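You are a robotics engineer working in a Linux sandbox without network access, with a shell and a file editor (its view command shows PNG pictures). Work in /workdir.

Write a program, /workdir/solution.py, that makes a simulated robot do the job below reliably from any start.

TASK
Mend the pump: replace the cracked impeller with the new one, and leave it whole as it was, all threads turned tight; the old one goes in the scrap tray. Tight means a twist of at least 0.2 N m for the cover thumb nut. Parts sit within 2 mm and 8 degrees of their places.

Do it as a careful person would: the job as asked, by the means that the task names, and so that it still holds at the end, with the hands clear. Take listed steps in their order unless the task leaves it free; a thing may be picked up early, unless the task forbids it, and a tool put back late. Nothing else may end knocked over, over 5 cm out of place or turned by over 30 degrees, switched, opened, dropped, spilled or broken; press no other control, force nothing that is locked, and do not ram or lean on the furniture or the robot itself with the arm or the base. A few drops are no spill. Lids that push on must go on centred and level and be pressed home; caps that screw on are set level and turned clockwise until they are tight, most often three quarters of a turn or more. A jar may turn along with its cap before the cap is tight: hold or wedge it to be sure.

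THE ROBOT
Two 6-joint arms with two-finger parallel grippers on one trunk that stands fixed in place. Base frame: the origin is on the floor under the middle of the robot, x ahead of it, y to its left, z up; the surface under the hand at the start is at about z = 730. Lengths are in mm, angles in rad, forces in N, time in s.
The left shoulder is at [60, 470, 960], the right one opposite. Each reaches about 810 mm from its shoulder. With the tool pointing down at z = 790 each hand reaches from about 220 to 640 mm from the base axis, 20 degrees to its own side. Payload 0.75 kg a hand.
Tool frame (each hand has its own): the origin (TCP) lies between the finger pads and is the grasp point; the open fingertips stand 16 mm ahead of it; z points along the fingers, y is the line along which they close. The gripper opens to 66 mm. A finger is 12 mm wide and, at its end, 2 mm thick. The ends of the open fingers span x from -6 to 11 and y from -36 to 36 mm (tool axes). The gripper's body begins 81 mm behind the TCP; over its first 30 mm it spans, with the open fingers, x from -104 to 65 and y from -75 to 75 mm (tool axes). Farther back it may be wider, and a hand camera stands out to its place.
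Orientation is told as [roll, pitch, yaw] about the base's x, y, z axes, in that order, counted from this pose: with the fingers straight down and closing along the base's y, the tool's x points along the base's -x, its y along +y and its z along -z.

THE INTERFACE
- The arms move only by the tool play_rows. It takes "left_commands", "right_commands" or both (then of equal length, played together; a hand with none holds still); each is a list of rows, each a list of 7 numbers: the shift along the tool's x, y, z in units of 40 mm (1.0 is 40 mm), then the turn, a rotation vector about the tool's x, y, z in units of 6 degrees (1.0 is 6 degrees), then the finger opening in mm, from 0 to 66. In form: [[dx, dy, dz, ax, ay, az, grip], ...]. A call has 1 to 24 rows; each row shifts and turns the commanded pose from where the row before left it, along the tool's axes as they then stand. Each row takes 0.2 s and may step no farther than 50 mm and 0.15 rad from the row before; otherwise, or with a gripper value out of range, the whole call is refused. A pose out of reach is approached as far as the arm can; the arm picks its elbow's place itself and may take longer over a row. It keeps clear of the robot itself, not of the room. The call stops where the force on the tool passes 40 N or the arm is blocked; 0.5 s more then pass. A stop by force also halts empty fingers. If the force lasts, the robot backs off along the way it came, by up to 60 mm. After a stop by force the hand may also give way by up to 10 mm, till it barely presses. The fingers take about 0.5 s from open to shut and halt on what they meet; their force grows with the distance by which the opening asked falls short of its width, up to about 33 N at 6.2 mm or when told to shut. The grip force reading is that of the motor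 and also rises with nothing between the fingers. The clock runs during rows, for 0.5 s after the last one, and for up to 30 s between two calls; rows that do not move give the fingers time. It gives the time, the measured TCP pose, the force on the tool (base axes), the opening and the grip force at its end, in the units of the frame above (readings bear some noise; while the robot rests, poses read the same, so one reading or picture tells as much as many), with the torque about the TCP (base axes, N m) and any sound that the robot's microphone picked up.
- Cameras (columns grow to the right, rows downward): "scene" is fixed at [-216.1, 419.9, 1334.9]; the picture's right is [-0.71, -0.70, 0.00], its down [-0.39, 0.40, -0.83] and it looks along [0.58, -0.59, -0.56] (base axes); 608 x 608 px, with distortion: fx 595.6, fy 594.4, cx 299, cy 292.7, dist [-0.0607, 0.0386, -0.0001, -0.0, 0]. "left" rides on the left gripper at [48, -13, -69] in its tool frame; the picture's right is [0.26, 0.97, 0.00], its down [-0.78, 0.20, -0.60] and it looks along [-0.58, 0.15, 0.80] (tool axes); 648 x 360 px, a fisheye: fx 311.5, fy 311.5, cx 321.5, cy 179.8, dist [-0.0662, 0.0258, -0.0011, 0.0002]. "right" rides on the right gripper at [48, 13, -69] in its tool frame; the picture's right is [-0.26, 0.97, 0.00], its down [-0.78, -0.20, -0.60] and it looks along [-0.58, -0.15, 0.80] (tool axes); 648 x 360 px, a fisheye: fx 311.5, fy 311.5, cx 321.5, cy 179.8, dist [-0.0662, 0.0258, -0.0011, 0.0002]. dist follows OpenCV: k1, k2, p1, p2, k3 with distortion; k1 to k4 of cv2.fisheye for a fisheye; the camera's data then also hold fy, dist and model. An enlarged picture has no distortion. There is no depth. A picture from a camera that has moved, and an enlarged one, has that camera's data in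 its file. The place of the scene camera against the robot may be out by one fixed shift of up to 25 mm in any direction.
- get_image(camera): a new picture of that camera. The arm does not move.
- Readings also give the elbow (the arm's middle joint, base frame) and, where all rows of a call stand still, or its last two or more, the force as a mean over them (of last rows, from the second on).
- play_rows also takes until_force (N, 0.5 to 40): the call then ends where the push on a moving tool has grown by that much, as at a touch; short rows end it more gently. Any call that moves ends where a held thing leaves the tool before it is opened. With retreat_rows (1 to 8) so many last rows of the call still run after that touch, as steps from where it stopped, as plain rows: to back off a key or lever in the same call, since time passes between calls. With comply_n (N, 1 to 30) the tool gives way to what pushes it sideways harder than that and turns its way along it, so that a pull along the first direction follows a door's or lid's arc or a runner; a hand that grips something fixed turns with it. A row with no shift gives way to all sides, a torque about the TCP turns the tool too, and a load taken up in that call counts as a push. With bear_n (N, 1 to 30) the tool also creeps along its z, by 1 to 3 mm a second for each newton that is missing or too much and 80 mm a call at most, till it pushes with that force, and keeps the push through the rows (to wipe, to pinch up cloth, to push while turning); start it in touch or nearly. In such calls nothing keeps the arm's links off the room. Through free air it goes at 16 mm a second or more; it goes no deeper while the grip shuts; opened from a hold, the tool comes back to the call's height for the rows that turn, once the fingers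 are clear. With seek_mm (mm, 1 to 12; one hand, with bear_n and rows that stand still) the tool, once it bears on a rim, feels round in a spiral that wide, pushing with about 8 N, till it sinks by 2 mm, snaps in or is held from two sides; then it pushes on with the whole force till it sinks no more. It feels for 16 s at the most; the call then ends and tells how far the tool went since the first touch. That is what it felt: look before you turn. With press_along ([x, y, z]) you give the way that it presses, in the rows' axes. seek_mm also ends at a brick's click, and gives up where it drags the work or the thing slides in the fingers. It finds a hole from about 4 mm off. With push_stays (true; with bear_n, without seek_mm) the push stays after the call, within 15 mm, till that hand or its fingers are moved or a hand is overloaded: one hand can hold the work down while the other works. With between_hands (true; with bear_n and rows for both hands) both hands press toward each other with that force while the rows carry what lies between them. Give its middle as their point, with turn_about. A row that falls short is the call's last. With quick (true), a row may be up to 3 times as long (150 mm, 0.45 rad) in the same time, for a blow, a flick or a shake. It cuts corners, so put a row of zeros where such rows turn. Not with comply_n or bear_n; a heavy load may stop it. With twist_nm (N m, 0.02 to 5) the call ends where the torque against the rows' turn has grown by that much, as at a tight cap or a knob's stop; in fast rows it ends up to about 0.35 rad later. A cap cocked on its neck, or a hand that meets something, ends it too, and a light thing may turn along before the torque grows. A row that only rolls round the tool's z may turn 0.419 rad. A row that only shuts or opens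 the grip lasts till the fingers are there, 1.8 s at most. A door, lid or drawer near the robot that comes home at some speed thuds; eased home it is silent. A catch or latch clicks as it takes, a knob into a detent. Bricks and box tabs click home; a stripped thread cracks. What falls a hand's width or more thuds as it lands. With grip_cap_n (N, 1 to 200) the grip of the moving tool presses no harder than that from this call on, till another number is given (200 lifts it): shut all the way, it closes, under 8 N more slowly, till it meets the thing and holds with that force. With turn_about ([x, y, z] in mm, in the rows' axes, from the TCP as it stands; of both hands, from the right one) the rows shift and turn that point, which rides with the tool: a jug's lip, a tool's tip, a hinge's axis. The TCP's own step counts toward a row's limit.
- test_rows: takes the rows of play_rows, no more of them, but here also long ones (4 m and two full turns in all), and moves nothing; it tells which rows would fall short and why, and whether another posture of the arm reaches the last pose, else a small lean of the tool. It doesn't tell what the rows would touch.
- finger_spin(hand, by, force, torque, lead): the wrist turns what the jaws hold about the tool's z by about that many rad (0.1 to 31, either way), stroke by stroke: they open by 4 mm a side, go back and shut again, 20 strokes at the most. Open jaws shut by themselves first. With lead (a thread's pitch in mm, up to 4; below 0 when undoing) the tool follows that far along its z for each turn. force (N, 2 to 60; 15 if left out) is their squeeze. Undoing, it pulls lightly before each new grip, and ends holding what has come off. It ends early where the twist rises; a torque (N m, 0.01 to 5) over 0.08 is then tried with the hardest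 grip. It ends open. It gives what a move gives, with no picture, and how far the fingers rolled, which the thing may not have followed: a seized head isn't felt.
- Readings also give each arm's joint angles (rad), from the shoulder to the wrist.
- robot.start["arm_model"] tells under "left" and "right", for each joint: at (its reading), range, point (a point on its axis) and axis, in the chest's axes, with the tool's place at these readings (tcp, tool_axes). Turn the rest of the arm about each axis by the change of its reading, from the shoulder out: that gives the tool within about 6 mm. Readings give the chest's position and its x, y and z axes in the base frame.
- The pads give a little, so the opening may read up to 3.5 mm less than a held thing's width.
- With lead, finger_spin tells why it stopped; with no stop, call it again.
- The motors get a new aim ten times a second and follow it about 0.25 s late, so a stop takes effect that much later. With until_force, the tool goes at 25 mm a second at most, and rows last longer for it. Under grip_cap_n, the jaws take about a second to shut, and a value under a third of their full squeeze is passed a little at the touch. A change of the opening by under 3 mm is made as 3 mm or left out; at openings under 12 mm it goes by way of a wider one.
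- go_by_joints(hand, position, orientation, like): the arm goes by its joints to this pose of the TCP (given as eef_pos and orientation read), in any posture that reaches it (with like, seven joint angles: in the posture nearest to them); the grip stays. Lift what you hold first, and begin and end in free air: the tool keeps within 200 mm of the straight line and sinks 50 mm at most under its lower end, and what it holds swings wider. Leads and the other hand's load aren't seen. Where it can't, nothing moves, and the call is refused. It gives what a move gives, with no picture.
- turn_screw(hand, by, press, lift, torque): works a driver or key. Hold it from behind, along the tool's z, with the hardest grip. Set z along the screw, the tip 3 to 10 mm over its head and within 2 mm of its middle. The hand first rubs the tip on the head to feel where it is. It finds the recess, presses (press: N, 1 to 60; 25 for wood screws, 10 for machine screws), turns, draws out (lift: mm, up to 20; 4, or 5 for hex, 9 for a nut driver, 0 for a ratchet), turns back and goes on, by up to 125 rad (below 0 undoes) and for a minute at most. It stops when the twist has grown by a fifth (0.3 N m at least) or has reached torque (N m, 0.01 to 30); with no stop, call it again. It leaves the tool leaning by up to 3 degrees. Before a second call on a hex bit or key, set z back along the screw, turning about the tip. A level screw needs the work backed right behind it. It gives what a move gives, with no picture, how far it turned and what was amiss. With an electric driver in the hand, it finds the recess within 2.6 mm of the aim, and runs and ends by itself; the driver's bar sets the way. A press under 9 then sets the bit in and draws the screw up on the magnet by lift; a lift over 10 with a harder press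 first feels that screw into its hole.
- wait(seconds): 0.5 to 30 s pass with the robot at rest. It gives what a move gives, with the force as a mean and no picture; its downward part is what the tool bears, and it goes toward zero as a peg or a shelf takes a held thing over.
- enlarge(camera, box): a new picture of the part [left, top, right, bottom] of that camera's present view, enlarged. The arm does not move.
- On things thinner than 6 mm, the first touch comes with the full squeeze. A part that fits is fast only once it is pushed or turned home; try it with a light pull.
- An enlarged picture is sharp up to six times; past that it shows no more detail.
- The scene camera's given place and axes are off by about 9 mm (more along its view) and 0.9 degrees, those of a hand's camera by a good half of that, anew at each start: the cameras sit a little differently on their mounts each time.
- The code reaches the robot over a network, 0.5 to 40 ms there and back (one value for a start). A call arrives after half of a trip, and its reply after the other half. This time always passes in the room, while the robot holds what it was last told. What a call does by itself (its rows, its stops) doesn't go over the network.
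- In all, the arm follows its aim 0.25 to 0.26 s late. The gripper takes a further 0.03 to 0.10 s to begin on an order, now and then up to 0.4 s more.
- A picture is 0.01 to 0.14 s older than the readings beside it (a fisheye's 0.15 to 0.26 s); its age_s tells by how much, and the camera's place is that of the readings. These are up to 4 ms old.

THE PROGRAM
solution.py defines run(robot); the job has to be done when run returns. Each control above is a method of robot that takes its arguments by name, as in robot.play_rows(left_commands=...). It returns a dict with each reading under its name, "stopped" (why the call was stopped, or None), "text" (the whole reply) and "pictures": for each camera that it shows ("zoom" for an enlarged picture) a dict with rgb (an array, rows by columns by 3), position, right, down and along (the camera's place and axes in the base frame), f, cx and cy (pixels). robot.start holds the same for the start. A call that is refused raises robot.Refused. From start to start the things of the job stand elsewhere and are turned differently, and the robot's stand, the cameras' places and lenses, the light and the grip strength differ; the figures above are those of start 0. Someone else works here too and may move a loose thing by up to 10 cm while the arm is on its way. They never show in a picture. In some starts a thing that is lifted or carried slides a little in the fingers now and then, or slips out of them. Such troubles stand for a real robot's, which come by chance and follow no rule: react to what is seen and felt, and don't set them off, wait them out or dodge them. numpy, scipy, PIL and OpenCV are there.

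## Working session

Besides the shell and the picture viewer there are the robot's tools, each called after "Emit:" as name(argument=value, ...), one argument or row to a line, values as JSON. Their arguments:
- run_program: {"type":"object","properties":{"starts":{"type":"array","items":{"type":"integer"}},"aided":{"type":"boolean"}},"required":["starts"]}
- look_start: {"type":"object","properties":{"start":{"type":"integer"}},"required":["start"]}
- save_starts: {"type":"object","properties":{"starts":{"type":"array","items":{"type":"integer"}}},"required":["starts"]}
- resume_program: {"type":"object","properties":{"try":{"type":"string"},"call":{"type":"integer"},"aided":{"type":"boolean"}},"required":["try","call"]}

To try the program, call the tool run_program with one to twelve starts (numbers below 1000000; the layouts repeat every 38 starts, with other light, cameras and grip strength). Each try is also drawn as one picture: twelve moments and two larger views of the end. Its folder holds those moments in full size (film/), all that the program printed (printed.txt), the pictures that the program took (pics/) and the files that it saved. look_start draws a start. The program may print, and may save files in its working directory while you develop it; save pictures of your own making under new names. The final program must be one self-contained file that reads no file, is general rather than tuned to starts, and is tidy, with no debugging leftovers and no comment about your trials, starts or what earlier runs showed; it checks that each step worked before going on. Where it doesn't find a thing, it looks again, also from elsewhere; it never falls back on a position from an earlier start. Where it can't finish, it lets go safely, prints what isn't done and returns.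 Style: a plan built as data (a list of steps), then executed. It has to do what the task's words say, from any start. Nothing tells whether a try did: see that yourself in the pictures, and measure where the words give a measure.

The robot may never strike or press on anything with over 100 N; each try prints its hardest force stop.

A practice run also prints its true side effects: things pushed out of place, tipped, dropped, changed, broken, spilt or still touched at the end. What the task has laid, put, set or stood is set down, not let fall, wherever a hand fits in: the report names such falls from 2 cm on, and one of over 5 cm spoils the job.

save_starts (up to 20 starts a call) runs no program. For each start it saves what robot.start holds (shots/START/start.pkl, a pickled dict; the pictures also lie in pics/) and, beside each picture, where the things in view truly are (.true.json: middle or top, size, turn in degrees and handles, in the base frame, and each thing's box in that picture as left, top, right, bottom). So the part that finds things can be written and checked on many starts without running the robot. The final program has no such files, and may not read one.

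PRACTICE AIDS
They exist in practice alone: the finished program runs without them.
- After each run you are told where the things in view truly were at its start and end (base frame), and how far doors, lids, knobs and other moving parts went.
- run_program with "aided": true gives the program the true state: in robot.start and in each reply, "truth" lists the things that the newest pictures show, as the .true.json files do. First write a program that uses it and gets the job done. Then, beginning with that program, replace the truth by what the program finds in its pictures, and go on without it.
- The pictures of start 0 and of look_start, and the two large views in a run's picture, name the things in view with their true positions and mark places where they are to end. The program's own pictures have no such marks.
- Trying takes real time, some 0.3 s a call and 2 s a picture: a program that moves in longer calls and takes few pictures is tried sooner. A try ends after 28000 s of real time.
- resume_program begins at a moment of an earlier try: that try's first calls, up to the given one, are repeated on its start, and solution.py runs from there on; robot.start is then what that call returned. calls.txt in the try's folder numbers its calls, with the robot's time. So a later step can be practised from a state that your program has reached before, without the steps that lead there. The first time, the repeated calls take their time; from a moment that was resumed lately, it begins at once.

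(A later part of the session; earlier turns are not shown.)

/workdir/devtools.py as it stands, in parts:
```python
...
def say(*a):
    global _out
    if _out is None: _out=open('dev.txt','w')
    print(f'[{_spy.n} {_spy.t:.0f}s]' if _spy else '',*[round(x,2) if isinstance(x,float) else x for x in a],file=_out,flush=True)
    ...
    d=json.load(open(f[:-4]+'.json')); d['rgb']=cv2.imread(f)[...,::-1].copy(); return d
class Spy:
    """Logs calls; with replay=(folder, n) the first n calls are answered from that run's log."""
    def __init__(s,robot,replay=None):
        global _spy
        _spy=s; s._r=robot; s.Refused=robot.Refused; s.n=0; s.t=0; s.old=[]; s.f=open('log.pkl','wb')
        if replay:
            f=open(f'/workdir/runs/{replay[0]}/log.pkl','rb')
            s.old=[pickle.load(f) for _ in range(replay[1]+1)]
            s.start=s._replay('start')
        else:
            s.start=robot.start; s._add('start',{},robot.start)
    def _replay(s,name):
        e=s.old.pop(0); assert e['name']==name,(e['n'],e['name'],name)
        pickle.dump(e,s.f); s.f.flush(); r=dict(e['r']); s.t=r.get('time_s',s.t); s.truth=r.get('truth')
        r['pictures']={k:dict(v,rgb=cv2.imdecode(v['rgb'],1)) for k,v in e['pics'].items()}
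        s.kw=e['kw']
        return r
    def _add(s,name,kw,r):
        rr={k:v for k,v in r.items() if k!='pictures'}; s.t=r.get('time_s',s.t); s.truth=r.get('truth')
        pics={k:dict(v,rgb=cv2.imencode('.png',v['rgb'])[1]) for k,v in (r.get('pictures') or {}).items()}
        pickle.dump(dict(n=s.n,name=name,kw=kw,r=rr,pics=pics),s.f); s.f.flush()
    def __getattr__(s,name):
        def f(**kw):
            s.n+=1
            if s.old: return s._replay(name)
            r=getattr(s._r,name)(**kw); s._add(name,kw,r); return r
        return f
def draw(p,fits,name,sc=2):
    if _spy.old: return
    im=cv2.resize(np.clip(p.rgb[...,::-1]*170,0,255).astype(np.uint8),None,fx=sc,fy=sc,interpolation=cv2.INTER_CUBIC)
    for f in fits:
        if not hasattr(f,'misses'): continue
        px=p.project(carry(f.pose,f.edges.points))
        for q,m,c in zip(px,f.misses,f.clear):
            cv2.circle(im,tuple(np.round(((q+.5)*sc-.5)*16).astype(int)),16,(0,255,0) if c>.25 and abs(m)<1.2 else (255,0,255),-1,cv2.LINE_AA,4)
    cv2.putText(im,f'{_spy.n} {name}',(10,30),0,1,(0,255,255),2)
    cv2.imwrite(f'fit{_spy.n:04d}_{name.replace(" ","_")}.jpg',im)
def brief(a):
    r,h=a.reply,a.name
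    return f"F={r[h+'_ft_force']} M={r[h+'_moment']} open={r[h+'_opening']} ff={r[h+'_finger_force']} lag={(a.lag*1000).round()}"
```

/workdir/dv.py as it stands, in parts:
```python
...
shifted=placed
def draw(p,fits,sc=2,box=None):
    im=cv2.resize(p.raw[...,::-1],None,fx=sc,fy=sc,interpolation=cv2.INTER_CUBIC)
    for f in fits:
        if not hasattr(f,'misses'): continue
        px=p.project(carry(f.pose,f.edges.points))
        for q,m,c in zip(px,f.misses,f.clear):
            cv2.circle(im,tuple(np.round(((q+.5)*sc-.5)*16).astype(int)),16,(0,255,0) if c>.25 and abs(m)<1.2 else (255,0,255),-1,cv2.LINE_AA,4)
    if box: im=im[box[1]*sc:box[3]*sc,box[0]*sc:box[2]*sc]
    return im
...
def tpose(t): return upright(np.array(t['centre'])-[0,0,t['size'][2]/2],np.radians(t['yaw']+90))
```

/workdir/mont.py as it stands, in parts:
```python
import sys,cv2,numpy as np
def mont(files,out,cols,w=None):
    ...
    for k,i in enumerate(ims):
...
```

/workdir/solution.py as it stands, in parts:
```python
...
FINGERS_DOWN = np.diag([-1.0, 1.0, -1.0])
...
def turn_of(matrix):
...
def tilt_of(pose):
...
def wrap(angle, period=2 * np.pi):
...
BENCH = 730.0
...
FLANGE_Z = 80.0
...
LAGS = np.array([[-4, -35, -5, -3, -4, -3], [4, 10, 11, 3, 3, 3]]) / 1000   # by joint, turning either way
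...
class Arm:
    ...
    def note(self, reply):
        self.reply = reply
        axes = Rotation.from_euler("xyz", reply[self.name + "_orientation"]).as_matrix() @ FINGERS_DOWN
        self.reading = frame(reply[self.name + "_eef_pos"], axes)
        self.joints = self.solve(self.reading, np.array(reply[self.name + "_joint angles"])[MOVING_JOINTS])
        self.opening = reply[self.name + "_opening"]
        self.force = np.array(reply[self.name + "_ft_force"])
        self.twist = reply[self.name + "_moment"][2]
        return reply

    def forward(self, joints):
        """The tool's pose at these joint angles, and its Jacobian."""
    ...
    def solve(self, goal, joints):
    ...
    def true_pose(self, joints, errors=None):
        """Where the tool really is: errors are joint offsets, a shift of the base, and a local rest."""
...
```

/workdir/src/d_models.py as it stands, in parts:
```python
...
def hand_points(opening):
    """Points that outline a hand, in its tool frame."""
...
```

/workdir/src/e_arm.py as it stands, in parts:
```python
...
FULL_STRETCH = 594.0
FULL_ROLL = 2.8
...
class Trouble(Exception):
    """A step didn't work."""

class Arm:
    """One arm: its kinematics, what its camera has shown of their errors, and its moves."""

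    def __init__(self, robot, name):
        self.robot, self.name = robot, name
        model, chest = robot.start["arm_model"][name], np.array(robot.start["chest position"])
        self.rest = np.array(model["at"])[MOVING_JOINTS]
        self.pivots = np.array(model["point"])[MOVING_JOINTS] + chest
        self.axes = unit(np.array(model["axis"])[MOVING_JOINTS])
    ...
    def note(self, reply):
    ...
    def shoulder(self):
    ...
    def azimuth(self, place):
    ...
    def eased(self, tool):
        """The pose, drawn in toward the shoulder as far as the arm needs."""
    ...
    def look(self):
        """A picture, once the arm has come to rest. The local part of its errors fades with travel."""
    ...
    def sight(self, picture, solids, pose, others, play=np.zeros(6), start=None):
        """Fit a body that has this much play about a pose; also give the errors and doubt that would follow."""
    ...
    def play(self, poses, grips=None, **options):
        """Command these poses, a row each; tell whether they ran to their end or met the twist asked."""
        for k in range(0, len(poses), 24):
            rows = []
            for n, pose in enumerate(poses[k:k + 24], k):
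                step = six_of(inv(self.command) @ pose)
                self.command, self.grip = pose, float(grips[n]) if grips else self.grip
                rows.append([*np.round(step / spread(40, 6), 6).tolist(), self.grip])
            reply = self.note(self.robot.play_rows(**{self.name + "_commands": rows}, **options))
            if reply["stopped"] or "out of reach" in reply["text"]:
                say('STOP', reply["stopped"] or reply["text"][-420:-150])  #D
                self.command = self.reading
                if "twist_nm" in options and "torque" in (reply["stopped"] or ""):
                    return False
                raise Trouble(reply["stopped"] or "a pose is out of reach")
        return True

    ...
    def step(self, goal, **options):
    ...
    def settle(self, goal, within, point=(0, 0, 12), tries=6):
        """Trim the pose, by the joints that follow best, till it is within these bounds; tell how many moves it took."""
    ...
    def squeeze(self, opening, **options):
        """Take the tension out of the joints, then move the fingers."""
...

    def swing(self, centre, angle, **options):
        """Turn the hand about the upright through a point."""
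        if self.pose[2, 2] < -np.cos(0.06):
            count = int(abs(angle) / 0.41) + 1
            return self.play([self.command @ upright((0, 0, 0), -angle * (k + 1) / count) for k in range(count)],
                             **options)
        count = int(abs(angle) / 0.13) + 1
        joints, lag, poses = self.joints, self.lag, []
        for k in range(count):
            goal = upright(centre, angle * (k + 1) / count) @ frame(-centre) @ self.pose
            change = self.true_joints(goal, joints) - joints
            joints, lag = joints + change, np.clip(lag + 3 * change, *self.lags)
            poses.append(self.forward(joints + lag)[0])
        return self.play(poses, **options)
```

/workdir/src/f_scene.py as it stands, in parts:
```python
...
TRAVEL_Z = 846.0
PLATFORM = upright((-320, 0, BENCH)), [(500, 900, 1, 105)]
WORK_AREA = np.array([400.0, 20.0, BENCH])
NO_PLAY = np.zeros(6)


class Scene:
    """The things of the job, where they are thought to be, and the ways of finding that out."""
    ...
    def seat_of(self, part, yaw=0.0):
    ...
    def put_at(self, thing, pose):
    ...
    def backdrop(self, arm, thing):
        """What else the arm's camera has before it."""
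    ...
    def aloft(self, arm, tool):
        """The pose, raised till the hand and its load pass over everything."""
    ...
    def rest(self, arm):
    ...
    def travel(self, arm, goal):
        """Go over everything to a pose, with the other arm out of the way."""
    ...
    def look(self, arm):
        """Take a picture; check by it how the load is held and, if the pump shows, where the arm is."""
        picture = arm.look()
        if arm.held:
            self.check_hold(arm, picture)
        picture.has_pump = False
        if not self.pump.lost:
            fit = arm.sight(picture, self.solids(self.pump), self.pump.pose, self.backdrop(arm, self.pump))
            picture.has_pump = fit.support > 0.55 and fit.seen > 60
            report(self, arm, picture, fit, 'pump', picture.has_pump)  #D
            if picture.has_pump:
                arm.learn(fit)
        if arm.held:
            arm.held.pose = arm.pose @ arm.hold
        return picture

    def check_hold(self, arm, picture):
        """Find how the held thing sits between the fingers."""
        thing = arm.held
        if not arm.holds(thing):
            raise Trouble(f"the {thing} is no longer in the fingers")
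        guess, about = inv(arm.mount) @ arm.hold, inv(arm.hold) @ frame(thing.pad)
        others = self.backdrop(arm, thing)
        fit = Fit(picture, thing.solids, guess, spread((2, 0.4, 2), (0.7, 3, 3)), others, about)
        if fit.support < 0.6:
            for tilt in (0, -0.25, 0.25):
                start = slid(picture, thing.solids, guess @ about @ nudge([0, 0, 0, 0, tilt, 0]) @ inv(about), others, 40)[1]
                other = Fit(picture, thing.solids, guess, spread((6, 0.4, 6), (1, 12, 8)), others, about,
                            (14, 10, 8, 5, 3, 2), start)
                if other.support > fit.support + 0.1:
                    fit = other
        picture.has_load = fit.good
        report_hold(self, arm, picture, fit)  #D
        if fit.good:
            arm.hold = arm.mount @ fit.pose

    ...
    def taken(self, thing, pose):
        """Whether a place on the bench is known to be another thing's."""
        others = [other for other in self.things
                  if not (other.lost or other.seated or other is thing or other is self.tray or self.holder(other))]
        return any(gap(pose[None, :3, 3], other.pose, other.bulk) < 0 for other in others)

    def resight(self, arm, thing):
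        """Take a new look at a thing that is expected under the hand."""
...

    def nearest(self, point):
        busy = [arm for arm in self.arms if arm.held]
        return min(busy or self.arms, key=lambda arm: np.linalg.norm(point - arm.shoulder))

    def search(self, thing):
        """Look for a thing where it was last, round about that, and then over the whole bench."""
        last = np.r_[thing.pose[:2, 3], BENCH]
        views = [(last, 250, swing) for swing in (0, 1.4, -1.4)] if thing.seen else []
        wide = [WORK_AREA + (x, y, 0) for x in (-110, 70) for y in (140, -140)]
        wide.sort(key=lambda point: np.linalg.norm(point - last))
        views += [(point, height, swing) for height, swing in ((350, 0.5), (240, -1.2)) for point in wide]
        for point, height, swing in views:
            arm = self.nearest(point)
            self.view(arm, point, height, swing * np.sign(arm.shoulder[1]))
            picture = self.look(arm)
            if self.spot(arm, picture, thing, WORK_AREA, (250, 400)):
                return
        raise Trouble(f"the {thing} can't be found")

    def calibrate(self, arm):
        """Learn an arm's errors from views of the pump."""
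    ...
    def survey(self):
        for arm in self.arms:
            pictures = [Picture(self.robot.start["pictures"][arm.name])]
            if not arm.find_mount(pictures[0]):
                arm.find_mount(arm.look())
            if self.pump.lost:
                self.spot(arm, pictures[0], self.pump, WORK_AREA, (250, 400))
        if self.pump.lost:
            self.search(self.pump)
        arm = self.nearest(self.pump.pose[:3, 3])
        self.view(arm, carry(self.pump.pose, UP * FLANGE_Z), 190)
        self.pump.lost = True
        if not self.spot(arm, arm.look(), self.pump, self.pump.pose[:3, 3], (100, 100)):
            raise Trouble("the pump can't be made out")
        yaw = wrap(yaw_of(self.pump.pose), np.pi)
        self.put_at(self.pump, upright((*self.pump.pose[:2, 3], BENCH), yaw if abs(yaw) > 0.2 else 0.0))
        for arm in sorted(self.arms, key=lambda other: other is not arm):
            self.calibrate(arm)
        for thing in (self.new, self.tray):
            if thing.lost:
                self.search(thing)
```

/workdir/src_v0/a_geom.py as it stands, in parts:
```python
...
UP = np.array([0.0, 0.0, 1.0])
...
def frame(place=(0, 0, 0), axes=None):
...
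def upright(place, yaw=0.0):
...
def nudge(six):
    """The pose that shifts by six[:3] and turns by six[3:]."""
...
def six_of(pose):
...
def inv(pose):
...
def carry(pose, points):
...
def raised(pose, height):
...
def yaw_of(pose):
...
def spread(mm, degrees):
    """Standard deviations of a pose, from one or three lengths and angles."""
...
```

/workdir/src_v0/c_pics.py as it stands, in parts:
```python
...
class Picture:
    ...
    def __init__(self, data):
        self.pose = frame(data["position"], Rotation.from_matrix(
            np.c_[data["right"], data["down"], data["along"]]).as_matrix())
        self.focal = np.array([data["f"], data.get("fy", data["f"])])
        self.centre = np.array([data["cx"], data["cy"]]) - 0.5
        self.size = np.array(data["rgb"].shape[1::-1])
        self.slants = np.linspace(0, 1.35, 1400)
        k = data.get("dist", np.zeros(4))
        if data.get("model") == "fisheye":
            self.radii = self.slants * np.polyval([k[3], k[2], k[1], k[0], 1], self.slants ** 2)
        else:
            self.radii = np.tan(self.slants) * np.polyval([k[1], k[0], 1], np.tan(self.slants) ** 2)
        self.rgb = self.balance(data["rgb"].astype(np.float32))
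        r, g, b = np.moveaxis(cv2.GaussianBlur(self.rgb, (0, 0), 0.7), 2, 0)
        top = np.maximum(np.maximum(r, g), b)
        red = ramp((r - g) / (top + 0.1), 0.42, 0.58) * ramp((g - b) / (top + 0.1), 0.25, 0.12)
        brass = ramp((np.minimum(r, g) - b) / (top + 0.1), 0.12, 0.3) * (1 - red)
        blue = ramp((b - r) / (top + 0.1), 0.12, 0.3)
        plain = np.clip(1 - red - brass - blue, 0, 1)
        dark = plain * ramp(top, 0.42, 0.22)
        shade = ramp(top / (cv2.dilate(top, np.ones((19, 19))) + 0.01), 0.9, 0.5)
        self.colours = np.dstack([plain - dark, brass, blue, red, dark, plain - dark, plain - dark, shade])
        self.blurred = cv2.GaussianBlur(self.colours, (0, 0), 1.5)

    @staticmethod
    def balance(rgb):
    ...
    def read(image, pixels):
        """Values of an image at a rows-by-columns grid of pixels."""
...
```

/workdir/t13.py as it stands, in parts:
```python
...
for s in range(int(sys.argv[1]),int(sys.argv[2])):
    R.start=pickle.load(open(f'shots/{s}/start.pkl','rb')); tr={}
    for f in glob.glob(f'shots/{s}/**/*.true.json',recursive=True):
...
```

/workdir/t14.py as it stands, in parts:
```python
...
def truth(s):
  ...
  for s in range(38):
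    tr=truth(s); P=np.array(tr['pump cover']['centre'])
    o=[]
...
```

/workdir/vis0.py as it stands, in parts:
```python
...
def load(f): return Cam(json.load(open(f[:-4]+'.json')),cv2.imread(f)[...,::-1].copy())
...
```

```bash
cd /workdir; python - <<'E'
def sub(f,a,b):
    s=open(f).read(); assert s.count(a)==1,(f,a,s.count(a)); open(f,'w').write(s.replace(a,b))
f='src/f_scene.py'
sub(f,"if thing.seen else []","if np.any(last != WORK_AREA) else []")
sub(f,"NO_PLAY = np.zeros(6)\n","")
sub(f,"        picture.has_pump = False\n","")
f='src/c_pics.py'
sub(f,"        self.blurred = cv2.GaussianBlur(self.colours, (0, 0), 1.5)\n","        self.blurred = cv2.GaussianBlur(self.colours, (0, 0), 1.5)\n        self.has_pump = self.has_load = False\n")
f='src/e_arm.py'
sub(f,'''    def swing(self, centre''','''    def holds(self, thing):
        return -5 < self.opening - thing.width < 2.5

    def swing(self, centre''')
E
cat > src/g_job.py <<'E'
# ---------------------------------------------------------------- the work

LEANS = (0.0, 0.12, 0.24, 0.36)
YAWS = np.radians(np.arange(0, 360, 15))
SPARE_OPENING = 16.0
GRASP_WITHIN = spread((0.8, 0.8, 1.2), 1)
SEAT_WITHIN = spread((0.45, 0.45, 1.5), (0.7, 0.7, 0.5))
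THREAD = 6 * 2 * np.pi      # the turn from tight to free; a turn is 1 mm
SNUG, TIGHT = 0.18, 0.28    # N m at the wrist


class Job(Scene):
    """Choosing how to handle the things, and handling them."""

    # ---- choosing

    def strain(self, arm, tools, thing):
        """How awkward it is to handle a thing in each of these tool poses; infinite where it can't be done."""
        high = tools.copy()
        high[:, 2, 3] = np.maximum(tools[:, 2, 3], TRAVEL_Z + thing.waist + 11)
        stretch, roll = np.maximum(arm.stretch(tools), arm.stretch(high)), np.abs(arm.roll(tools))
        cost = (np.maximum(stretch - 545, 0) / 15) ** 2 + 0.2 * roll ** 2 + 84 * (1 + tools[:, 2, 2])
        able = (stretch < FULL_STRETCH - 2) & (roll < FULL_ROLL + 0.01)
        cost[~able] = np.inf
        low = able & (tools[:, 2, 3] < BENCH + FLANGE_Z)
        if low.any():
            hands = hand_points(thing.width + SPARE_OPENING) @ tools[low, :3, :3].mT + tools[low, None, :3, 3]
            room = self.room(hands, thing)
            cost[low] += np.where(room < 3, np.inf, np.maximum(25 - room, 0) ** 2 / 40)
        return cost

    def room(self, points, thing):
        """How far each set of points is from everything but the thing."""
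        bodies = [(other.pose, other.bulk) for other in self.things
                  if not (other is thing or other.seated or other.lost or self.holder(other))]
        return np.min([gap(points, pose, bulk) for pose, bulk in [PLATFORM, *bodies]], 0)

    def choose(self, thing, targets=None, costs=0.0, ways=None):
        """The best arm, hold and target for a thing, or None. ways: the arms and leans allowed."""
        holder, best = self.holder(thing), (np.inf, None)
        grasps = [(0.0, holder, holder.hold)] if holder else []
        for arm, lean in [] if holder else ways or [(arm, lean) for arm in self.arms for lean in LEANS]:
            holds = [thing.hold(yaw, lean) for yaw in YAWS]
            strains = self.strain(arm, thing.pose @ np.linalg.inv(holds), thing)
            grasps += [(cost, arm, hold) for cost, hold in zip(strains, holds)]
        for cost, arm, hold in sorted(grasps, key=lambda grasp: grasp[0]):
            if cost + np.min(costs) >= best[0]:
                break
            totals = [cost] if targets is None else cost + costs + self.strain(arm, targets @ inv(hold), thing)
            if min(totals) < best[0]:
                best = min(totals), (arm, hold, None if targets is None else targets[np.argmin(totals)])
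        say('choose', thing, best[0], best[1] and (best[1][0].name, targets is not None and best[1][2][:3, 3]))  #D
        return best[1]

    def bare_places(self, thing, shared):
        """Poses on the free bench near the pump, with their costs. shared: both hands are to reach them."""
        places = self.pump.pose[:3, 3] + [(x, y, 0) for x in range(-135, 31, 15) for y in range(-170, 171, 20)]
        poses = np.array([upright(place, yaw) for place in places if place[0] > 230 for yaw in YAWS[::2]])
        room = self.room(thing.points @ poses[:, :3, :3].mT + poses[:, None, :3, 3], thing)
        costs = np.maximum(35 - room, 0) ** 2 / 60 + np.linalg.norm(poses[:, :3, 3] - self.pump.pose[:3, 3], axis=1) / 60
        for arm in self.arms if shared else ():
            costs += (np.maximum(np.linalg.norm(poses[:, :2, 3] - arm.shoulder[:2], axis=1) - 540, 0) / 10) ** 2
        order = [k for k in np.argsort(costs) if room[k] > 10][:600]
        return poses[order], costs[order]

    def turning(self, nut):
        """The arm that turns a nut, its lean, and half a stroke: leaning, it reaches farther but turns less."""
        centre = carry(self.seat_of(nut), UP * nut.waist)
        for lean, half in ((0.0, FULL_ROLL), (0.3, 0.95)):
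            arm = self.nearest(centre, free=True)
            if arm.stretch(raised(self.nut_grasp(arm, nut, lean, half), 30)) < FULL_STRETCH:
                return arm, lean, half
        raise Trouble(f"the {nut} is out of reach")

    def nut_grasp(self, arm, nut, lean, roll):
        """The tool's pose on a nut that is on its stud."""
        pose = raised(self.seat_of(nut), min(nut.undone, THREAD) / (2 * np.pi))
        return frame(pose[:3, 3]) @ inv(nut.hold(arm.azimuth(pose[:3, 3]) + roll, lean))

    # ---- taking and putting

    def approach(self, arm, thing, hold):
        """Bring the open fingers round a thing, looking on the way."""
        for height in (60, 22):
            expected = thing.pose
            arm.grip = thing.width + SPARE_OPENING
            self.travel(arm, arm.eased(raised(thing.pose @ inv(hold), height)))
            self.resight(arm, thing)
            if np.linalg.norm(six_of(inv(expected) @ thing.pose) / spread(15, 20)) > 1:
                raise Moved
        arm.step(thing.pose @ inv(hold), stride=8)
        arm.settle(thing.pose @ inv(hold), GRASP_WITHIN)

    def grip(self, arm, thing):
        arm.squeeze(0, grip_cap_n=thing.grip_force)
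        if thing.grip_force < 10:
            arm.note(self.robot.wait(seconds=1.5))
        say('grip', thing, brief(arm))  #D
        if not arm.holds(thing):
            raise Trouble(f"the fingers didn't close on the {thing}")

    def take(self, arm, thing):
        """Lift a gripped thing clear, and see how it is held."""
        hold = inv(arm.pose) @ thing.pose
        arm.held, arm.hold = thing, frame((0, -carry(hold, UP * thing.waist)[1], 0)) @ hold
        clear, thing.seated = thing.seat.entry + 8 if thing.seated else 12, False
        arm.step(raised(arm.pose, clear), stride=4, free=False)
        self.rise(arm)
        self.look(arm)

    def pick(self, thing, targets=None, costs=0.0, ways=None):
        """Get a thing into a hand that can bring it to one of the targets; tell the arm and that target."""
        for _ in range(8):
            if thing.lost:
                self.search(thing)
            choice = self.choose(thing, targets, costs, ways)
            if choice is None:
                return None
            arm, hold, target = choice
            if arm.held:
                return arm, target
            try:
                self.approach(arm, thing, hold)
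            except Moved:
                continue
            self.grip(arm, thing)
            self.take(arm, thing)
        raise Trouble(f"the {thing} can't be picked up")

    def fetch(self, thing, targets=None, costs=0.0, ways=None):
        """As pick, but if need be the thing is first set down where either hand can take it anew."""
        choice = self.pick(thing, targets, costs, ways)
        if choice is None:
            self.lay_aside(thing, shared=True)
            choice = self.pick(thing, targets, costs, ways)
        if choice is None:
            raise Trouble(f"no hand can bring the {thing} there")
        return choice

    def release(self, arm):
        """Open the fingers and draw them up."""
        thing = arm.held
        thing.pose = arm.pose @ arm.hold
        arm.held = None
        arm.squeeze(thing.width + SPARE_OPENING, grip_cap_n=200)
        arm.step(arm.eased(raised(arm.pose, 35)), stride=10)

    def set_down(self, arm, target):
        """Lower the held thing till it stands, let go and see that it stands there."""
        thing = arm.held
        self.travel(arm, raised(target, 25) @ inv(arm.hold))
        self.look(arm)
        arm.step(raised(target, 5) @ inv(arm.hold), stride=8)
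        arm.step(raised(target, -3) @ inv(arm.hold), stride=3, free=False)
        height = (arm.pose @ arm.hold)[2, 3] - target[2, 3]
        say('down', thing, height, brief(arm))  #D
        if height > 7:
            raise Trouble(f"something is in the way of the {thing}")
        self.release(arm)
        thing.pose = upright((*thing.pose[:2, 3], target[2, 3]), yaw_of(thing.pose))
        self.resight(arm, thing)

    def lay_aside(self, thing, shared=False):
        choice = self.pick(thing, *self.bare_places(thing, shared))
        if choice is None:
            raise Trouble(f"there is no way to lay the {thing} aside")
        self.set_down(*choice)

    def scrap(self, thing):
        """Set a thing down in the tray."""
        for _ in range(4):
            if self.tray.lost:
                self.search(self.tray)
            if not thing.lost and not self.holder(thing) and gap(thing.pose[None, :3, 3], self.tray.pose, self.tray.bulk) < -5:
                return
            expected = self.tray.pose
            arm, target = self.fetch(thing, np.array([raised(expected, 4) @ upright((0, 0, 0), yaw) for yaw in YAWS]))
            self.travel(arm, self.aloft(arm, target @ inv(arm.hold)))
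            self.resight(arm, self.tray)
            if np.linalg.norm(self.tray.pose[:3, 3] - expected[:3, 3]) < 12:
                self.set_down(arm, frame(self.tray.pose[:3, 3] - expected[:3, 3]) @ target)
        raise Trouble(f"the {thing} isn't in the tray")

    # ---- fitting

    def height_over(self, arm, target):
        return (arm.pose @ arm.hold)[2, 3] - target[2, 3]

    def lower(self, arm, target):
        """Feel down toward a pose in short steps; tell the height at which the held part comes to rest."""
        stalls = 0
        while stalls < 2 and self.height_over(arm, target) > -3:
            before = self.height_over(arm, target)
            arm.step(raised(target, before - 4 - 2 * stalls) @ inv(arm.hold), stride=3, free=False)
            stalls = stalls + 1 if before - self.height_over(arm, target) < 1.5 else 0
            say('  lower', self.height_over(arm, target), six_of(inv(target) @ arm.pose @ arm.hold) / spread(1, 1), truth_of(arm.held), brief(arm))  #D
        return self.height_over(arm, target)

    def insert(self, arm, target):
        """Bring the held part onto its guide and down it, trying a little to each side if it catches."""
        part = arm.held
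        seat = part.seat
        if part is self.cover:
            self.travel(arm, frame(60 * arm.pose[:3, 1]) @ raised(target, seat.entry + 12) @ inv(arm.hold))
            self.look(arm)
        self.travel(arm, raised(target, seat.entry + 14) @ inv(arm.hold))
        for x, y in ((0, 0), (0, 0), (1, 0), (-1, 0), (0, 1), (0, -1), (1, 1), (-1, -1), (1, -1), (-1, 1)):
            self.look(arm)
            aim = frame((x, y, 0)) @ target
            arm.step(raised(aim, seat.entry + 5) @ inv(arm.hold), stride=5)
            arm.settle(raised(aim, seat.entry + 3.5) @ inv(arm.hold), SEAT_WITHIN, arm.hold[:3, 3])
            if self.lower(arm, aim) < seat.rest + 2.5:
                return
            self.look(arm)  #D
            arm.step(raised(arm.pose, seat.entry + 10 - self.height_over(arm, target)), stride=4, free=False)
        raise Trouble(f"the {part} doesn't go on")

    def fit(self, part):
        """Put a part in its place in the pump."""
        if not part.seated:
            targets = np.array([self.seat_of(part, yaw) for yaw in np.arange(0, 6.28, part.seat.period)])
            arm, target = self.fetch(part, targets)
            self.insert(arm, target)
            self.look(arm)  #D
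            self.release(arm)
            part.seated, part.pose = True, target
        self.check_seated(self.nearest(part.pose[:3, 3]) if 'arm' not in dir() else arm, part)

    def check_seated(self, arm, part):
        picture = self.look(arm)
        fit = arm.sight(picture, part.solids, part.pose, self.backdrop(arm, part), spread((1, 1, 2), (1, 1, 3)))
        error = six_of(inv(part.pose) @ arm.camera @ fit.pose)
        report(self, arm, picture, fit, f'seated {part} {error / spread(1, 1)}', fit.good)  #D

    # ---- the nuts

    def stroke(self, arm, nut, angle, **options):
        centre = carry(nut.pose, UP * nut.waist)
        return arm.swing(centre, angle, **options)

    def regrip(self, arm, nut, lean, start, roll):
        """Let go of a nut, turn the hand back from one roll to another and grip again."""
        arm.squeeze(nut.width + 10)
        self.stroke(arm, nut, start - roll)
        arm.settle(self.nut_grasp(arm, nut, lean, start), spread((1.3, 1.3, 2), 1.5))
        self.grip(arm, nut)

    def reach_nut(self, arm, nut, lean, roll):
        self.approach(arm, nut, inv(self.nut_grasp(arm, nut, lean, roll)) @ nut.pose)
        self.grip(arm, nut)

    def unscrew(self, nut):
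        """Turn a nut back till a light pull lifts it off."""
        if not nut.seated:
            return
        arm, lean, half = self.turning(nut)
        self.reach_nut(arm, nut, lean, -half)
        for _ in range(int(THREAD / half)):
            self.stroke(arm, nut, 2 * half)
            say('stroke', nut.undone / 6.283, arm.twist, truth_of(nut), brief(arm))  #D
            if arm.twist > -SNUG:
                nut.undone += 2 * half
            nut.pose = raised(self.seat_of(nut), min(nut.undone, THREAD) / (2 * np.pi))
            if nut.undone > THREAD + 2.5:
                gripped = arm.pose
                arm.step(raised(gripped, 9), stride=3, free=False)
                rise = arm.pose[2, 3] - gripped[2, 3]
                say('pull', rise, truth_of(nut), brief(arm))  #D
                if rise > 3.5:
                    nut.pose = raised(nut.pose, rise)
                    return self.take(arm, nut)
            self.regrip(arm, nut, lean, -half, half)
        raise Trouble(f"the {nut} doesn't come off")

    def start_nut(self, nut):
        """Set a nut on its stud with the hand turned back, ready for the first stroke."""
        arm, lean, half = self.turning(nut)
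        self.fetch(nut, ways=[(arm, lean)])
        nut.undone = THREAD
        tool = self.nut_grasp(arm, nut, lean, half)
        target = self.seat_of(nut)
        target = upright(target[:3, 3], yaw_of(tool @ arm.hold))
        self.insert(arm, target)
        arm.held, nut.seated, nut.pose = None, True, raised(target, nut.seat.rest)

    def screw_on(self, nut):
        """Turn a nut down, the last of the way in short pulls, till the wrist feels it tight."""
        arm, lean, half = self.turning(nut)
        if nut.seated:
            self.reach_nut(arm, nut, lean, half)
        else:
            self.start_nut(nut)
        roll, twists = half, []
        while min(twists[-2:] + [0] * (len(twists) < 2)) < TIGHT and len(twists) < 7:
            if nut.undone < -THREAD / 2:
                raise Trouble(f"the {nut} doesn't get tight")
            if roll < 0.15 - half:
                self.regrip(arm, nut, lean, half, roll)
                roll = half
            angle = min(roll + half, 0.15 if twists else max(nut.undone - 4.5, 0.35))
            if not self.stroke(arm, nut, -angle, **({"twist_nm": 0.3} if angle > 0.5 else {})):
                angle = roll - arm.roll(arm.pose)
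                nut.undone = min(nut.undone, angle)
            roll, nut.undone = roll - angle, nut.undone - angle
            twists = twists + [arm.twist] if arm.twist > SNUG else []
            say('screw', nut.undone / 6.283, arm.twist, truth_of(nut), brief(arm))  #D
        nut.undone, nut.pose = 0.0, self.seat_of(nut)
        arm.squeeze(nut.width + SPARE_OPENING)
        arm.step(arm.eased(raised(arm.pose, 35)), stride=10)
        self.check_seated(arm, nut)

    # ---- ending

    def clear_hands(self):
        for arm in self.arms:
            self.rest(arm)

    def recover(self):
        """After a trouble: see what is still held, let go of the rest, and lift the hands."""
        for arm in self.arms:
            arm.note(self.robot.wait(seconds=0.5))
            if arm.held and not arm.holds(arm.held):
                arm.held.lost, arm.held.pose, arm.held = True, arm.pose @ arm.hold, None
            if not arm.held and arm.grip < 10:
                arm.squeeze(arm.opening + 12, grip_cap_n=200)
            self.rise(arm)
E
cat > src/h_plan.py <<'E'
# ---------------------------------------------------------------- the plan

TRIES = 5


def make_plan(job):
    """The steps: what each is to bring about, the method that does it, and its arguments."""
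    plan = [("find the pump, the new impeller and the scrap tray", job.survey)]
    for nut in job.nuts:
        plan += [(f"unscrew the {nut}", job.unscrew, nut), (f"lay the {nut} aside", job.lay_aside, nut)]
    plan += [("lay the cover aside", job.lay_aside, job.cover),
             ("put the cracked impeller in the scrap tray", job.scrap, job.old),
             ("fit the new impeller", job.fit, job.new),
             ("fit the cover", job.fit, job.cover)]
    plan += [(f"screw the {nut} on tight", job.screw_on, nut) for nut in job.nuts]
    return plan + [("move the hands clear", job.clear_hands)]


def attempt(job, aim, method, *arguments):
    """Do a step, again and again if it meets trouble; tell whether it was done."""
    for count in range(TRIES):
        try:
            if count:
                job.recover()
            method(*arguments)
            return True
        except (Trouble, job.robot.Refused) as trouble:
            print(f"Trying to {aim}: {trouble}.")
            say('TROUBLE', aim, trouble)  #D
    return False


def run(robot):
    robot = dev_robot(robot)  #D
    job = Job(robot)
    plan = make_plan(job)
    plan = dev_plan(job, plan)  #D
    while plan and attempt(job, *plan[0]):
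        dev_done(job, plan)  #D
        plan.pop(0)
    if plan:
        attempt(job, "let go safely", job.recover)
        print("Not done: " + "; ".join(step[0] for step in plan) + ".")
    else:
        print("The pump is mended.")
E
python - <<'E'
def sub(f,a,b):
    s=open(f).read(); assert s.count(a)==1,(f,a,s.count(a)); open(f,'w').write(s.replace(a,b))
sub('/workdir/src/e_arm.py','''class Arm:''','''class Moved(Trouble):
    """A thing has turned up in another place."""


class Arm:''')
sub('/workdir/src/f_scene.py','''    def nearest(self, point):
        busy = [arm for arm in self.arms if arm.held]
''','''    def nearest(self, point, free=False):
        busy = [arm for arm in self.arms if arm.held and not free]
''')
E
python -c "import numpy; print(numpy.__version__)"
```

```text
2.3.5
```

```bash
cd /workdir; python - <<'E'
def sub(f,a,b):
    s=open(f).read(); assert s.count(a)==1,(f,a,s.count(a)); open(f,'w').write(s.replace(a,b))
f='src/g_job.py'
sub(f,'''        if part is self.cover:
            self.travel(arm, frame(60 * arm.pose[:3, 1]) @ raised(target, seat.entry + 12) @ inv(arm.hold))
            self.look(arm)
        self.travel(arm, raised(target, seat.entry + 14) @ inv(arm.hold))
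''','''        if part is self.cover:
            above = raised(target, seat.entry + 20) @ inv(arm.hold)
            self.travel(arm, arm.eased(min((above @ frame((0, y, 0)) for y in (-60, 60)), key=arm.stretch)))
            self.look(arm)
        self.travel(arm, raised(target, seat.entry + 14) @ inv(arm.hold))
''')
sub(f,'''        if not part.seated:
            targets = np.array([self.seat_of(part, yaw) for yaw in np.arange(0, 6.28, part.seat.period)])
            arm, target = self.fetch(part, targets)
            self.insert(arm, target)
            self.look(arm)  #D
            self.release(arm)
            part.seated, part.pose = True, target
        self.check_seated(self.nearest(part.pose[:3, 3]) if 'arm' not in dir() else arm, part)
''','''        targets = np.array([self.seat_of(part, yaw) for yaw in np.arange(0, 6.28, part.seat.period)])
        arm, target = self.fetch(part, targets)
        self.insert(arm, target)
        self.look(arm)  #D
        self.release(arm)
        part.seated, part.pose = True, target
        self.check_seated(arm, part)
''')
sub('src/f_scene.py','''        return any(gap(pose[None''','''        return thing is not self.tray and any(gap(pose[None''')
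s=open('devtools.py').read()
a=s.index('class Spy'); b=s.index('def draw')
s=s[:a]+'''class Spy:
    def __init__(s,robot,resume=None):
        global _spy
        _spy=s; s._r=robot; s.Refused=robot.Refused; s.n=0; s.t=0; s.old=[]; s.f=open('log.pkl','wb'); s.known={}; s.truth=None
        s.start=robot.start
        if resume:
            e=pickle.load(open(f'/workdir/runs/{resume[0]}/log.pkl','rb')); s.start=dict(e['r'])
            s.start['pictures']={k:dict(v,rgb=cv2.imdecode(v['rgb'],1)) for k,v in e['pics'].items()}
        s._add('start',{},s.start)
        if resume: s.n=resume[1]
    def _add(s,name,kw,r):
        rr={k:v for k,v in r.items() if k!='pictures'}; s.t=r.get('time_s',s.t); s.truth=r.get('truth') or s.truth
        pics={k:dict(v,rgb=cv2.imencode('.png',v['rgb'])[1]) for k,v in (r.get('pictures') or {}).items()}
        pickle.dump(dict(n=s.n,name=name,kw=kw,r=rr,pics=pics,state=state_of(_job) if pics and _job else None),s.f); s.f.flush()
    def __getattr__(s,name):
        def f(**kw):
            s.n+=1
            r=getattr(s._r,name)(**kw); s._add(name,kw,r); return r
        return f
_job=None
def state_of(job):
    return dict(arms=[{k:(v.name if k=='held' and v else v) for k,v in vars(a).items() if k not in('robot','reply')} for a in job.arms],
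                things=[{k:v for k,v in vars(t).items() if k in('seated','lost','pose','undone','flipped','tries')} for t in job.things])
def load_state(job,st):
    for t,d in zip(job.things,st['things']): vars(t).update(d)
    for a,d in zip(job.arms,st['arms']):
        vars(a).update(d); a.held=next((t for t in job.things if t.name==d['held']),None)
def dev_robot(robot): return Spy(robot,RESUME)
def dev_plan(job,plan):
    global _job
    _job=job
    if RESUME:
        st=pickle.load(open(f'/workdir/runs/{RESUME[0]}/state{RESUME[1]}.pkl','rb')); load_state(job,st)
        plan=plan[len(plan)-st['left']:]
    if STEPS: 
        global _cut
        _cut=max(len(plan)-STEPS,0); plan=plan[:STEPS]
    if 'experiment' in globals(): plan=[('experiment',experiment,job)]
    return plan
_cut=0
def dev_done(job,plan):
    st=state_of(job); st['left']=len(plan)-1+_cut; pickle.dump(st,open(f'state{_spy.n}.pkl','wb')); say('DONE',plan[0][0],'cpu',time.process_time())
_names={'left thumb nut':'cover thumb nut','right thumb nut':'cover thumb nut','cover':'pump cover'}
def truth_of(thing):
    c=[t for t in _spy.truth or [] if t['name']==_names.get(thing.name,thing.name)]
    if not c: return ''
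    arm=_job.holder(thing); P=arm.pose@arm.hold if arm else thing.pose
    t=min(c,key=lambda t:np.linalg.norm(np.array(t['centre'])-P[:3,3]))
    return f"T({t['centre'][0]:.0f},{t['centre'][1]:.0f},{t['centre'][2]:.0f} y{wrap(t['yaw']+90,360):.0f} t{t['tilt']})"
def pose_text(P): return f"({P[0,3]:.1f},{P[1,3]:.1f},{P[2,3]:.1f} y{np.degrees(yaw_of(P)):.1f} t{np.degrees(tilt_of(P)):.1f})"
def report(job,arm,picture,fit,name,ok):
    cam=arm.true_pose(arm.joints,fit.lesson[0])@arm.mount; d=six_of(inv(arm.pose)@arm.true_pose(arm.joints,fit.lesson[0]))/spread(1,1)
    th=next((t for t in job.things[1:] if t.name in name),None)
    say(arm.name[0],name,'OK' if ok else 'no',f'{fit.support:.2f}/{fit.seen:.0f}','arm',d.round(1),pose_text(cam@fit.pose) if name!='pump' else '',truth_of(th) if th else '')
    _draw(picture,fit)
def report_hold(job,arm,picture,fit):
    H=arm.mount@fit.pose; w=carry(H,UP*arm.held.waist)
    say(arm.name[0],'hold',arm.held,f'{fit.support:.2f}/{fit.seen:.0f}','waist',w.round(1),'change',(turn_of(H@inv(arm.hold))*57.3).round(1),pose_text(arm.pose@H),truth_of(arm.held),'open',arm.opening)
    _draw(picture,fit)
def _draw(p,fit):
    p.fits=getattr(p,'fits',[])+[fit]; draw(p,p.fits,'')
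'''+s[b:]
s=s.replace("cv2.imwrite(f'fit{_spy.n:04d}_{name.replace(\" \",\"_\")}.jpg',im)","cv2.imwrite(f'fit{_spy.n:04d}.jpg',im)")
open('devtools.py','w').write(s)
E
cat > build.py <<'E'
"""build.py final | dev [resume_folder call] [steps=N] [x=file]"""
import sys,glob,re
src='\n\n'.join(open(f).read().strip('\n')+'\n' for f in sorted(glob.glob('/workdir/src/[a-y]_*.py')))
a=sys.argv[1:]
if a[0]=='final':
    src=''.join(l for l in src.splitlines(True) if not l.rstrip().endswith('#D'))
else:
    opt=dict(x.split('=') for x in a if '=' in x); a=[x for x in a if '=' not in x]
    src+=open('/workdir/devtools.py').read()+f"\nRESUME={(a[1],int(a[2])) if len(a)>1 else None}\nSTEPS={opt.get('steps')}\n"
    if 'x' in opt: src+=open(opt['x']).read()
compile(src,'solution.py','exec'); open('/workdir/solution.py','w').write(src); print(len(src.splitlines()),'lines')
E
cat > sim.py <<'E'
# kinematic dry run of the plan on the saved layouts
from t14 import *
LOG=[]
def say(*a):
    if a[0] in('choose','TROUBLE'): LOG.append(' '.join(f'{x:.1f}' if isinstance(x,float) else str(x) for x in a))
import dv; dv.say=say
for n in('report','report_hold','truth_of','brief','dev_done'): setattr(dv,n,lambda *a:'')
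dv.six=None
class Fake:
    Refused=KeyError
    def __init__(s,st): s.start=st; s.r={k:v for k,v in st.items() if k!='pictures'}; s.t=0; s.smax=0; s.gmin=(99,'')
    def wait(s,seconds): s.t+=seconds; return s.r
    def play_rows(s,left_commands=None,right_commands=None,**o):
        a=s.job.arms[left_commands is None]; rows=left_commands or right_commands; n=a.name; s.t+=.5+.2*len(rows)
        for r in rows: assert np.linalg.norm(r[:3])*40<=50 and (np.linalg.norm(r[3:6])*6<=8.59 or np.linalg.norm(r[:5])<1e-5 and abs(r[5])*6<24),r
        j=a.solve(a.command,a.joints); j=np.clip(a.joints,j-LAGS[1],j-LAGS[0]); P=a.forward(j)[0]; s.smax=max(s.smax,a.stretch(P)); assert abs(j[5])<3 and abs(j[3])<3,j
        s.r=dict(s.r,stopped=None,text=''); s.r[n+'_eef_pos']=P[:3,3]; s.r[n+'_orientation']=Rotation.from_matrix(P[:3,:3]@FINGERS_DOWN).as_euler('xyz'); s.r[n+'_joint angles']=np.insert(j,2,0)
        near=min([t for t in s.job.things if t.width and not(t in(s.job.old,s.job.new) and t.seated and s.job.cover.seated)],key=lambda t:np.linalg.norm(carry(t.pose,UP*t.waist)-carry(P,t.pad)))
        t=a.held or near; s.r[n+'_opening']=max(a.grip,t.width-1); s.r[n+'_moment']=[0,0,.35 if t.undone<.4 and 'nut' in t.name and s.job.new.seated else 0]
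        if P[2,3]<800:
            g=s.job.room(carry(P,hand_points(s.r[n+'_opening'])),t); s.gmin=min(s.gmin,(round(float(g),1),t.name))
        return s.r
def look(self,arm):
    arm.robot.t+=.5
    if arm.held: arm.held.pose=arm.pose@arm.hold
    p=type('P',(),dict(has_pump=True,has_load=True))(); return p
Scene.look=look; Scene.resight=lambda s,a,t:look(s,a); Job.check_seated=lambda *a:None
for s in map(int,sys.argv[2:]) if len(sys.argv)>2 else range(38):
    tr=truth(s); R=Fake(pickle.load(open(f'shots/{s}/start.pkl','rb'))); job=R.job=Job(R); LOG.clear(); t0=time.time()
    job.put_at(job.pump,upright((*tr['pump cover']['centre'][:2],730))); job.put_at(job.new,tpose(tr['new impeller'])); job.put_at(job.tray,tpose(tr['scrap tray']))
    plan=make_plan(job)[1:]
    for a in job.arms: job.calibrate(a)
    while plan and attempt(job,*plan[0]): LOG.append(f'DONE {plan.pop(0)[0]} {R.t:.0f}')
    print(s,job.pump.pose[:2,3],'left',len(plan),f't={R.t:.0f} smax={R.smax:.0f} gap={R.gmin} cpu={time.time()-t0:.0f}',[job.turning(n)[1] for n in job.nuts],'choices',sum(l.startswith('choose') for l in LOG),'inf',[l.split(' inf')[0][7:] for l in LOG if ' inf' in l],flush=True)
    if sys.argv[1]=='v': print('\n'.join(LOG))
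E
python sim.py v 0 7
```

```text
Traceback (most recent call last):
  File "/workdir/sim.py", line 33, in <module>
    while plan and attempt(job,*plan[0]): LOG.append(f'DONE {plan.pop(0)[0]} {R.t:.0f}')
                   ~~~~~~~^^^^^^^^^^^^^^
  File "src/h_plan.py", line 25, in attempt
    method(*arguments)
    ~~~~~~^^^^^^^^^^^^
  File "src/g_job.py", line 257, in unscrew
    self.reach_nut(arm, nut, lean, -half)
    ~~~~~~~~~~~~~~^^^^^^^^^^^^^^^^^^^^^^^
  File "src/g_job.py", line 249, in reach_nut
    self.approach(arm, nut, inv(self.nut_grasp(arm, nut, lean, roll)) @ nut.pose)
    ~~~~~~~~~~~~~^^^^^^^^^^^^^^^^^^^^^^^^^^^^^^^^^^^^^^^^^^^^^^^^^^^^^^^^^^^^^^^^
  File "src/g_job.py", line 87, in approach
    self.travel(arm, arm.eased(raised(thing.pose @ inv(hold), height)))
    ~~~~~~~~~~~^^^^^^^^^^^^^^^^^^^^^^^^^^^^^^^^^^^^^^^^^^^^^^^^^^^^^^^^
  File "src/f_scene.py", line 78, in travel
    arm.step(goal, stride=20 if goal[2, 3] < arm.pose[2, 3] - 3 and arm.pose[2, 3] < 920 else 40)
    ~~~~~~~~^^^^^^^^^^^^^^^^^^^^^^^^^^^^^^^^^^^^^^^^^^^^^^^^^^^^^^^^^^^^^^^^^^^^^^^^^^^^^^^^^^^^^
  File "src/e_arm.py", line 210, in step
    self.shift(np.where(np.abs(change) < NEGLIGIBLE, 0, change), **options)
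    ~~~~~~~~~~^^^^^^^^^^^^^^^^^^^^^^^^^^^^^^^^^^^^^^^^^^^^^^^^^^^^^^^^^^^^^
  File "src/e_arm.py", line 199, in shift
    self.play(poses + poses[-1:], **options)
    ~~~~~~~~~^^^^^^^^^^^^^^^^^^^^^^^^^^^^^^^
  File "src/e_arm.py", line 173, in play
    reply = self.note(self.robot.play_rows(**{self.name + "_commands": rows}, **options))
                      ~~~~~~~~~~~~~~~~~~~~^^^^^^^^^^^^^^^^^^^^^^^^^^^^^^^^^^^^^^^^^^^^^^
  File "/workdir/sim.py", line 16, in play_rows
    j=a.solve(a.command,a.joints); j=np.clip(a.joints,j-LAGS[1],j-LAGS[0]); P=a.forward(j)[0]; s.smax=max(s.smax,a.stretch(P)); assert abs(j[5])<3 and abs(j[3])<3,j
                                                                                                                                       ^^^^^^^^^^^^^^^^^^^^^^^^^^^
AssertionError: [ 0.88  0.36  1.59 -0.    1.2   3.87]
```

```bash
cd /workdir; python - <<'E'
s=open('sim.py').read()
s=s.replace("        j=a.solve(a.command,a.joints); j=np.clip","        j=a.joints; C=s.c.get(n,a.reading)\n        for r in rows: C=C@nudge(np.array(r[:6])*spread(40,6)); j=a.solve(C,j)\n        s.c[n]=C; j=np.clip").replace("s.t=0; s.smax","s.t=0; s.c={}; s.smax")
open('sim.py','w').write(s)
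E
python sim.py v 0 7
```

```text
0 [350.  45.] left 0 t=562 smax=590 gap=(4.7, 'left thumb nut') cpu=2 [0.0, 0.0] choices 14 inf []
DONE unscrew the left thumb nut 104
choose left thumb nut 10.0 ('left', array([245., -25., 730.]))
DONE lay the left thumb nut aside 121
DONE unscrew the right thumb nut 208
choose right thumb nut 2.5 ('right', array([ 335., -105.,  730.]))
DONE lay the right thumb nut aside 222
choose cover 11.9 ('right', array([ 260., -105.,  730.]))
choose cover 9.1 ('right', array([ 260., -105.,  730.]))
DONE lay the cover aside 247
choose cracked impeller 3.6 ('left', array([340., 195., 734.]))
choose cracked impeller 3.6 ('left', array([340., 195., 734.]))
DONE put the cracked impeller in the scrap tray 278
choose new impeller 5.8 ('right', array([350.,  45., 782.]))
choose new impeller 3.2 ('right', array([350.,  45., 782.]))
DONE fit the new impeller 319
choose cover 6.4 ('right', array([350.,  45., 810.]))
choose cover 2.9 ('right', array([350.,  45., 810.]))
DONE fit the cover 355
choose left thumb nut 7.4 ('left', False)
choose left thumb nut 0.0 ('left', False)
DONE screw the left thumb nut on tight 458
choose right thumb nut 0.4 ('right', False)
choose right thumb nut 0.0 ('right', False)
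DONE screw the right thumb nut on tight 559
DONE move the hands clear 562
7 [ 450. -105.] left 0 t=546 smax=590 gap=(8.6, 'cracked impeller') cpu=2 [0.0, 0.0] choices 17 inf ['cracked impeller']
DONE unscrew the left thumb nut 97
choose left thumb nut 2.4 ('right', array([315., -55., 730.]))
DONE lay the left thumb nut aside 110
DONE unscrew the right thumb nut 194
choose right thumb nut 2.5 ('right', array([ 450., -255.,  730.]))
DONE lay the right thumb nut aside 207
choose cover 3.3 ('right', array([ 360., -275.,  730.]))
choose cover 3.2 ('right', array([ 360., -275.,  730.]))
DONE lay the cover aside 230
choose cracked impeller inf None
choose cracked impeller 5.8 ('right', array([315.,   5., 730.]))
choose cracked impeller 5.5 ('right', array([315.,   5., 730.]))
choose cracked impeller 12.5 ('left', array([486.,  41., 734.]))
choose cracked impeller 10.0 ('left', array([486.,  41., 734.]))
DONE put the cracked impeller in the scrap tray 284
choose new impeller 0.3 ('right', array([ 450., -105.,  782.]))
choose new impeller 0.3 ('right', array([ 450., -105.,  782.]))
DONE fit the new impeller 323
choose cover 0.1 ('right', array([ 450., -105.,  810.]))
choose cover 0.1 ('right', array([ 450., -105.,  810.]))
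DONE fit the cover 354
choose left thumb nut 0.0 ('right', False)
choose left thumb nut 0.0 ('right', False)
DONE screw the left thumb nut on tight 448
choose right thumb nut 0.2 ('right', False)
choose right thumb nut 0.0 ('right', False)
DONE screw the right thumb nut on tight 543
DONE move the hands clear 546
```

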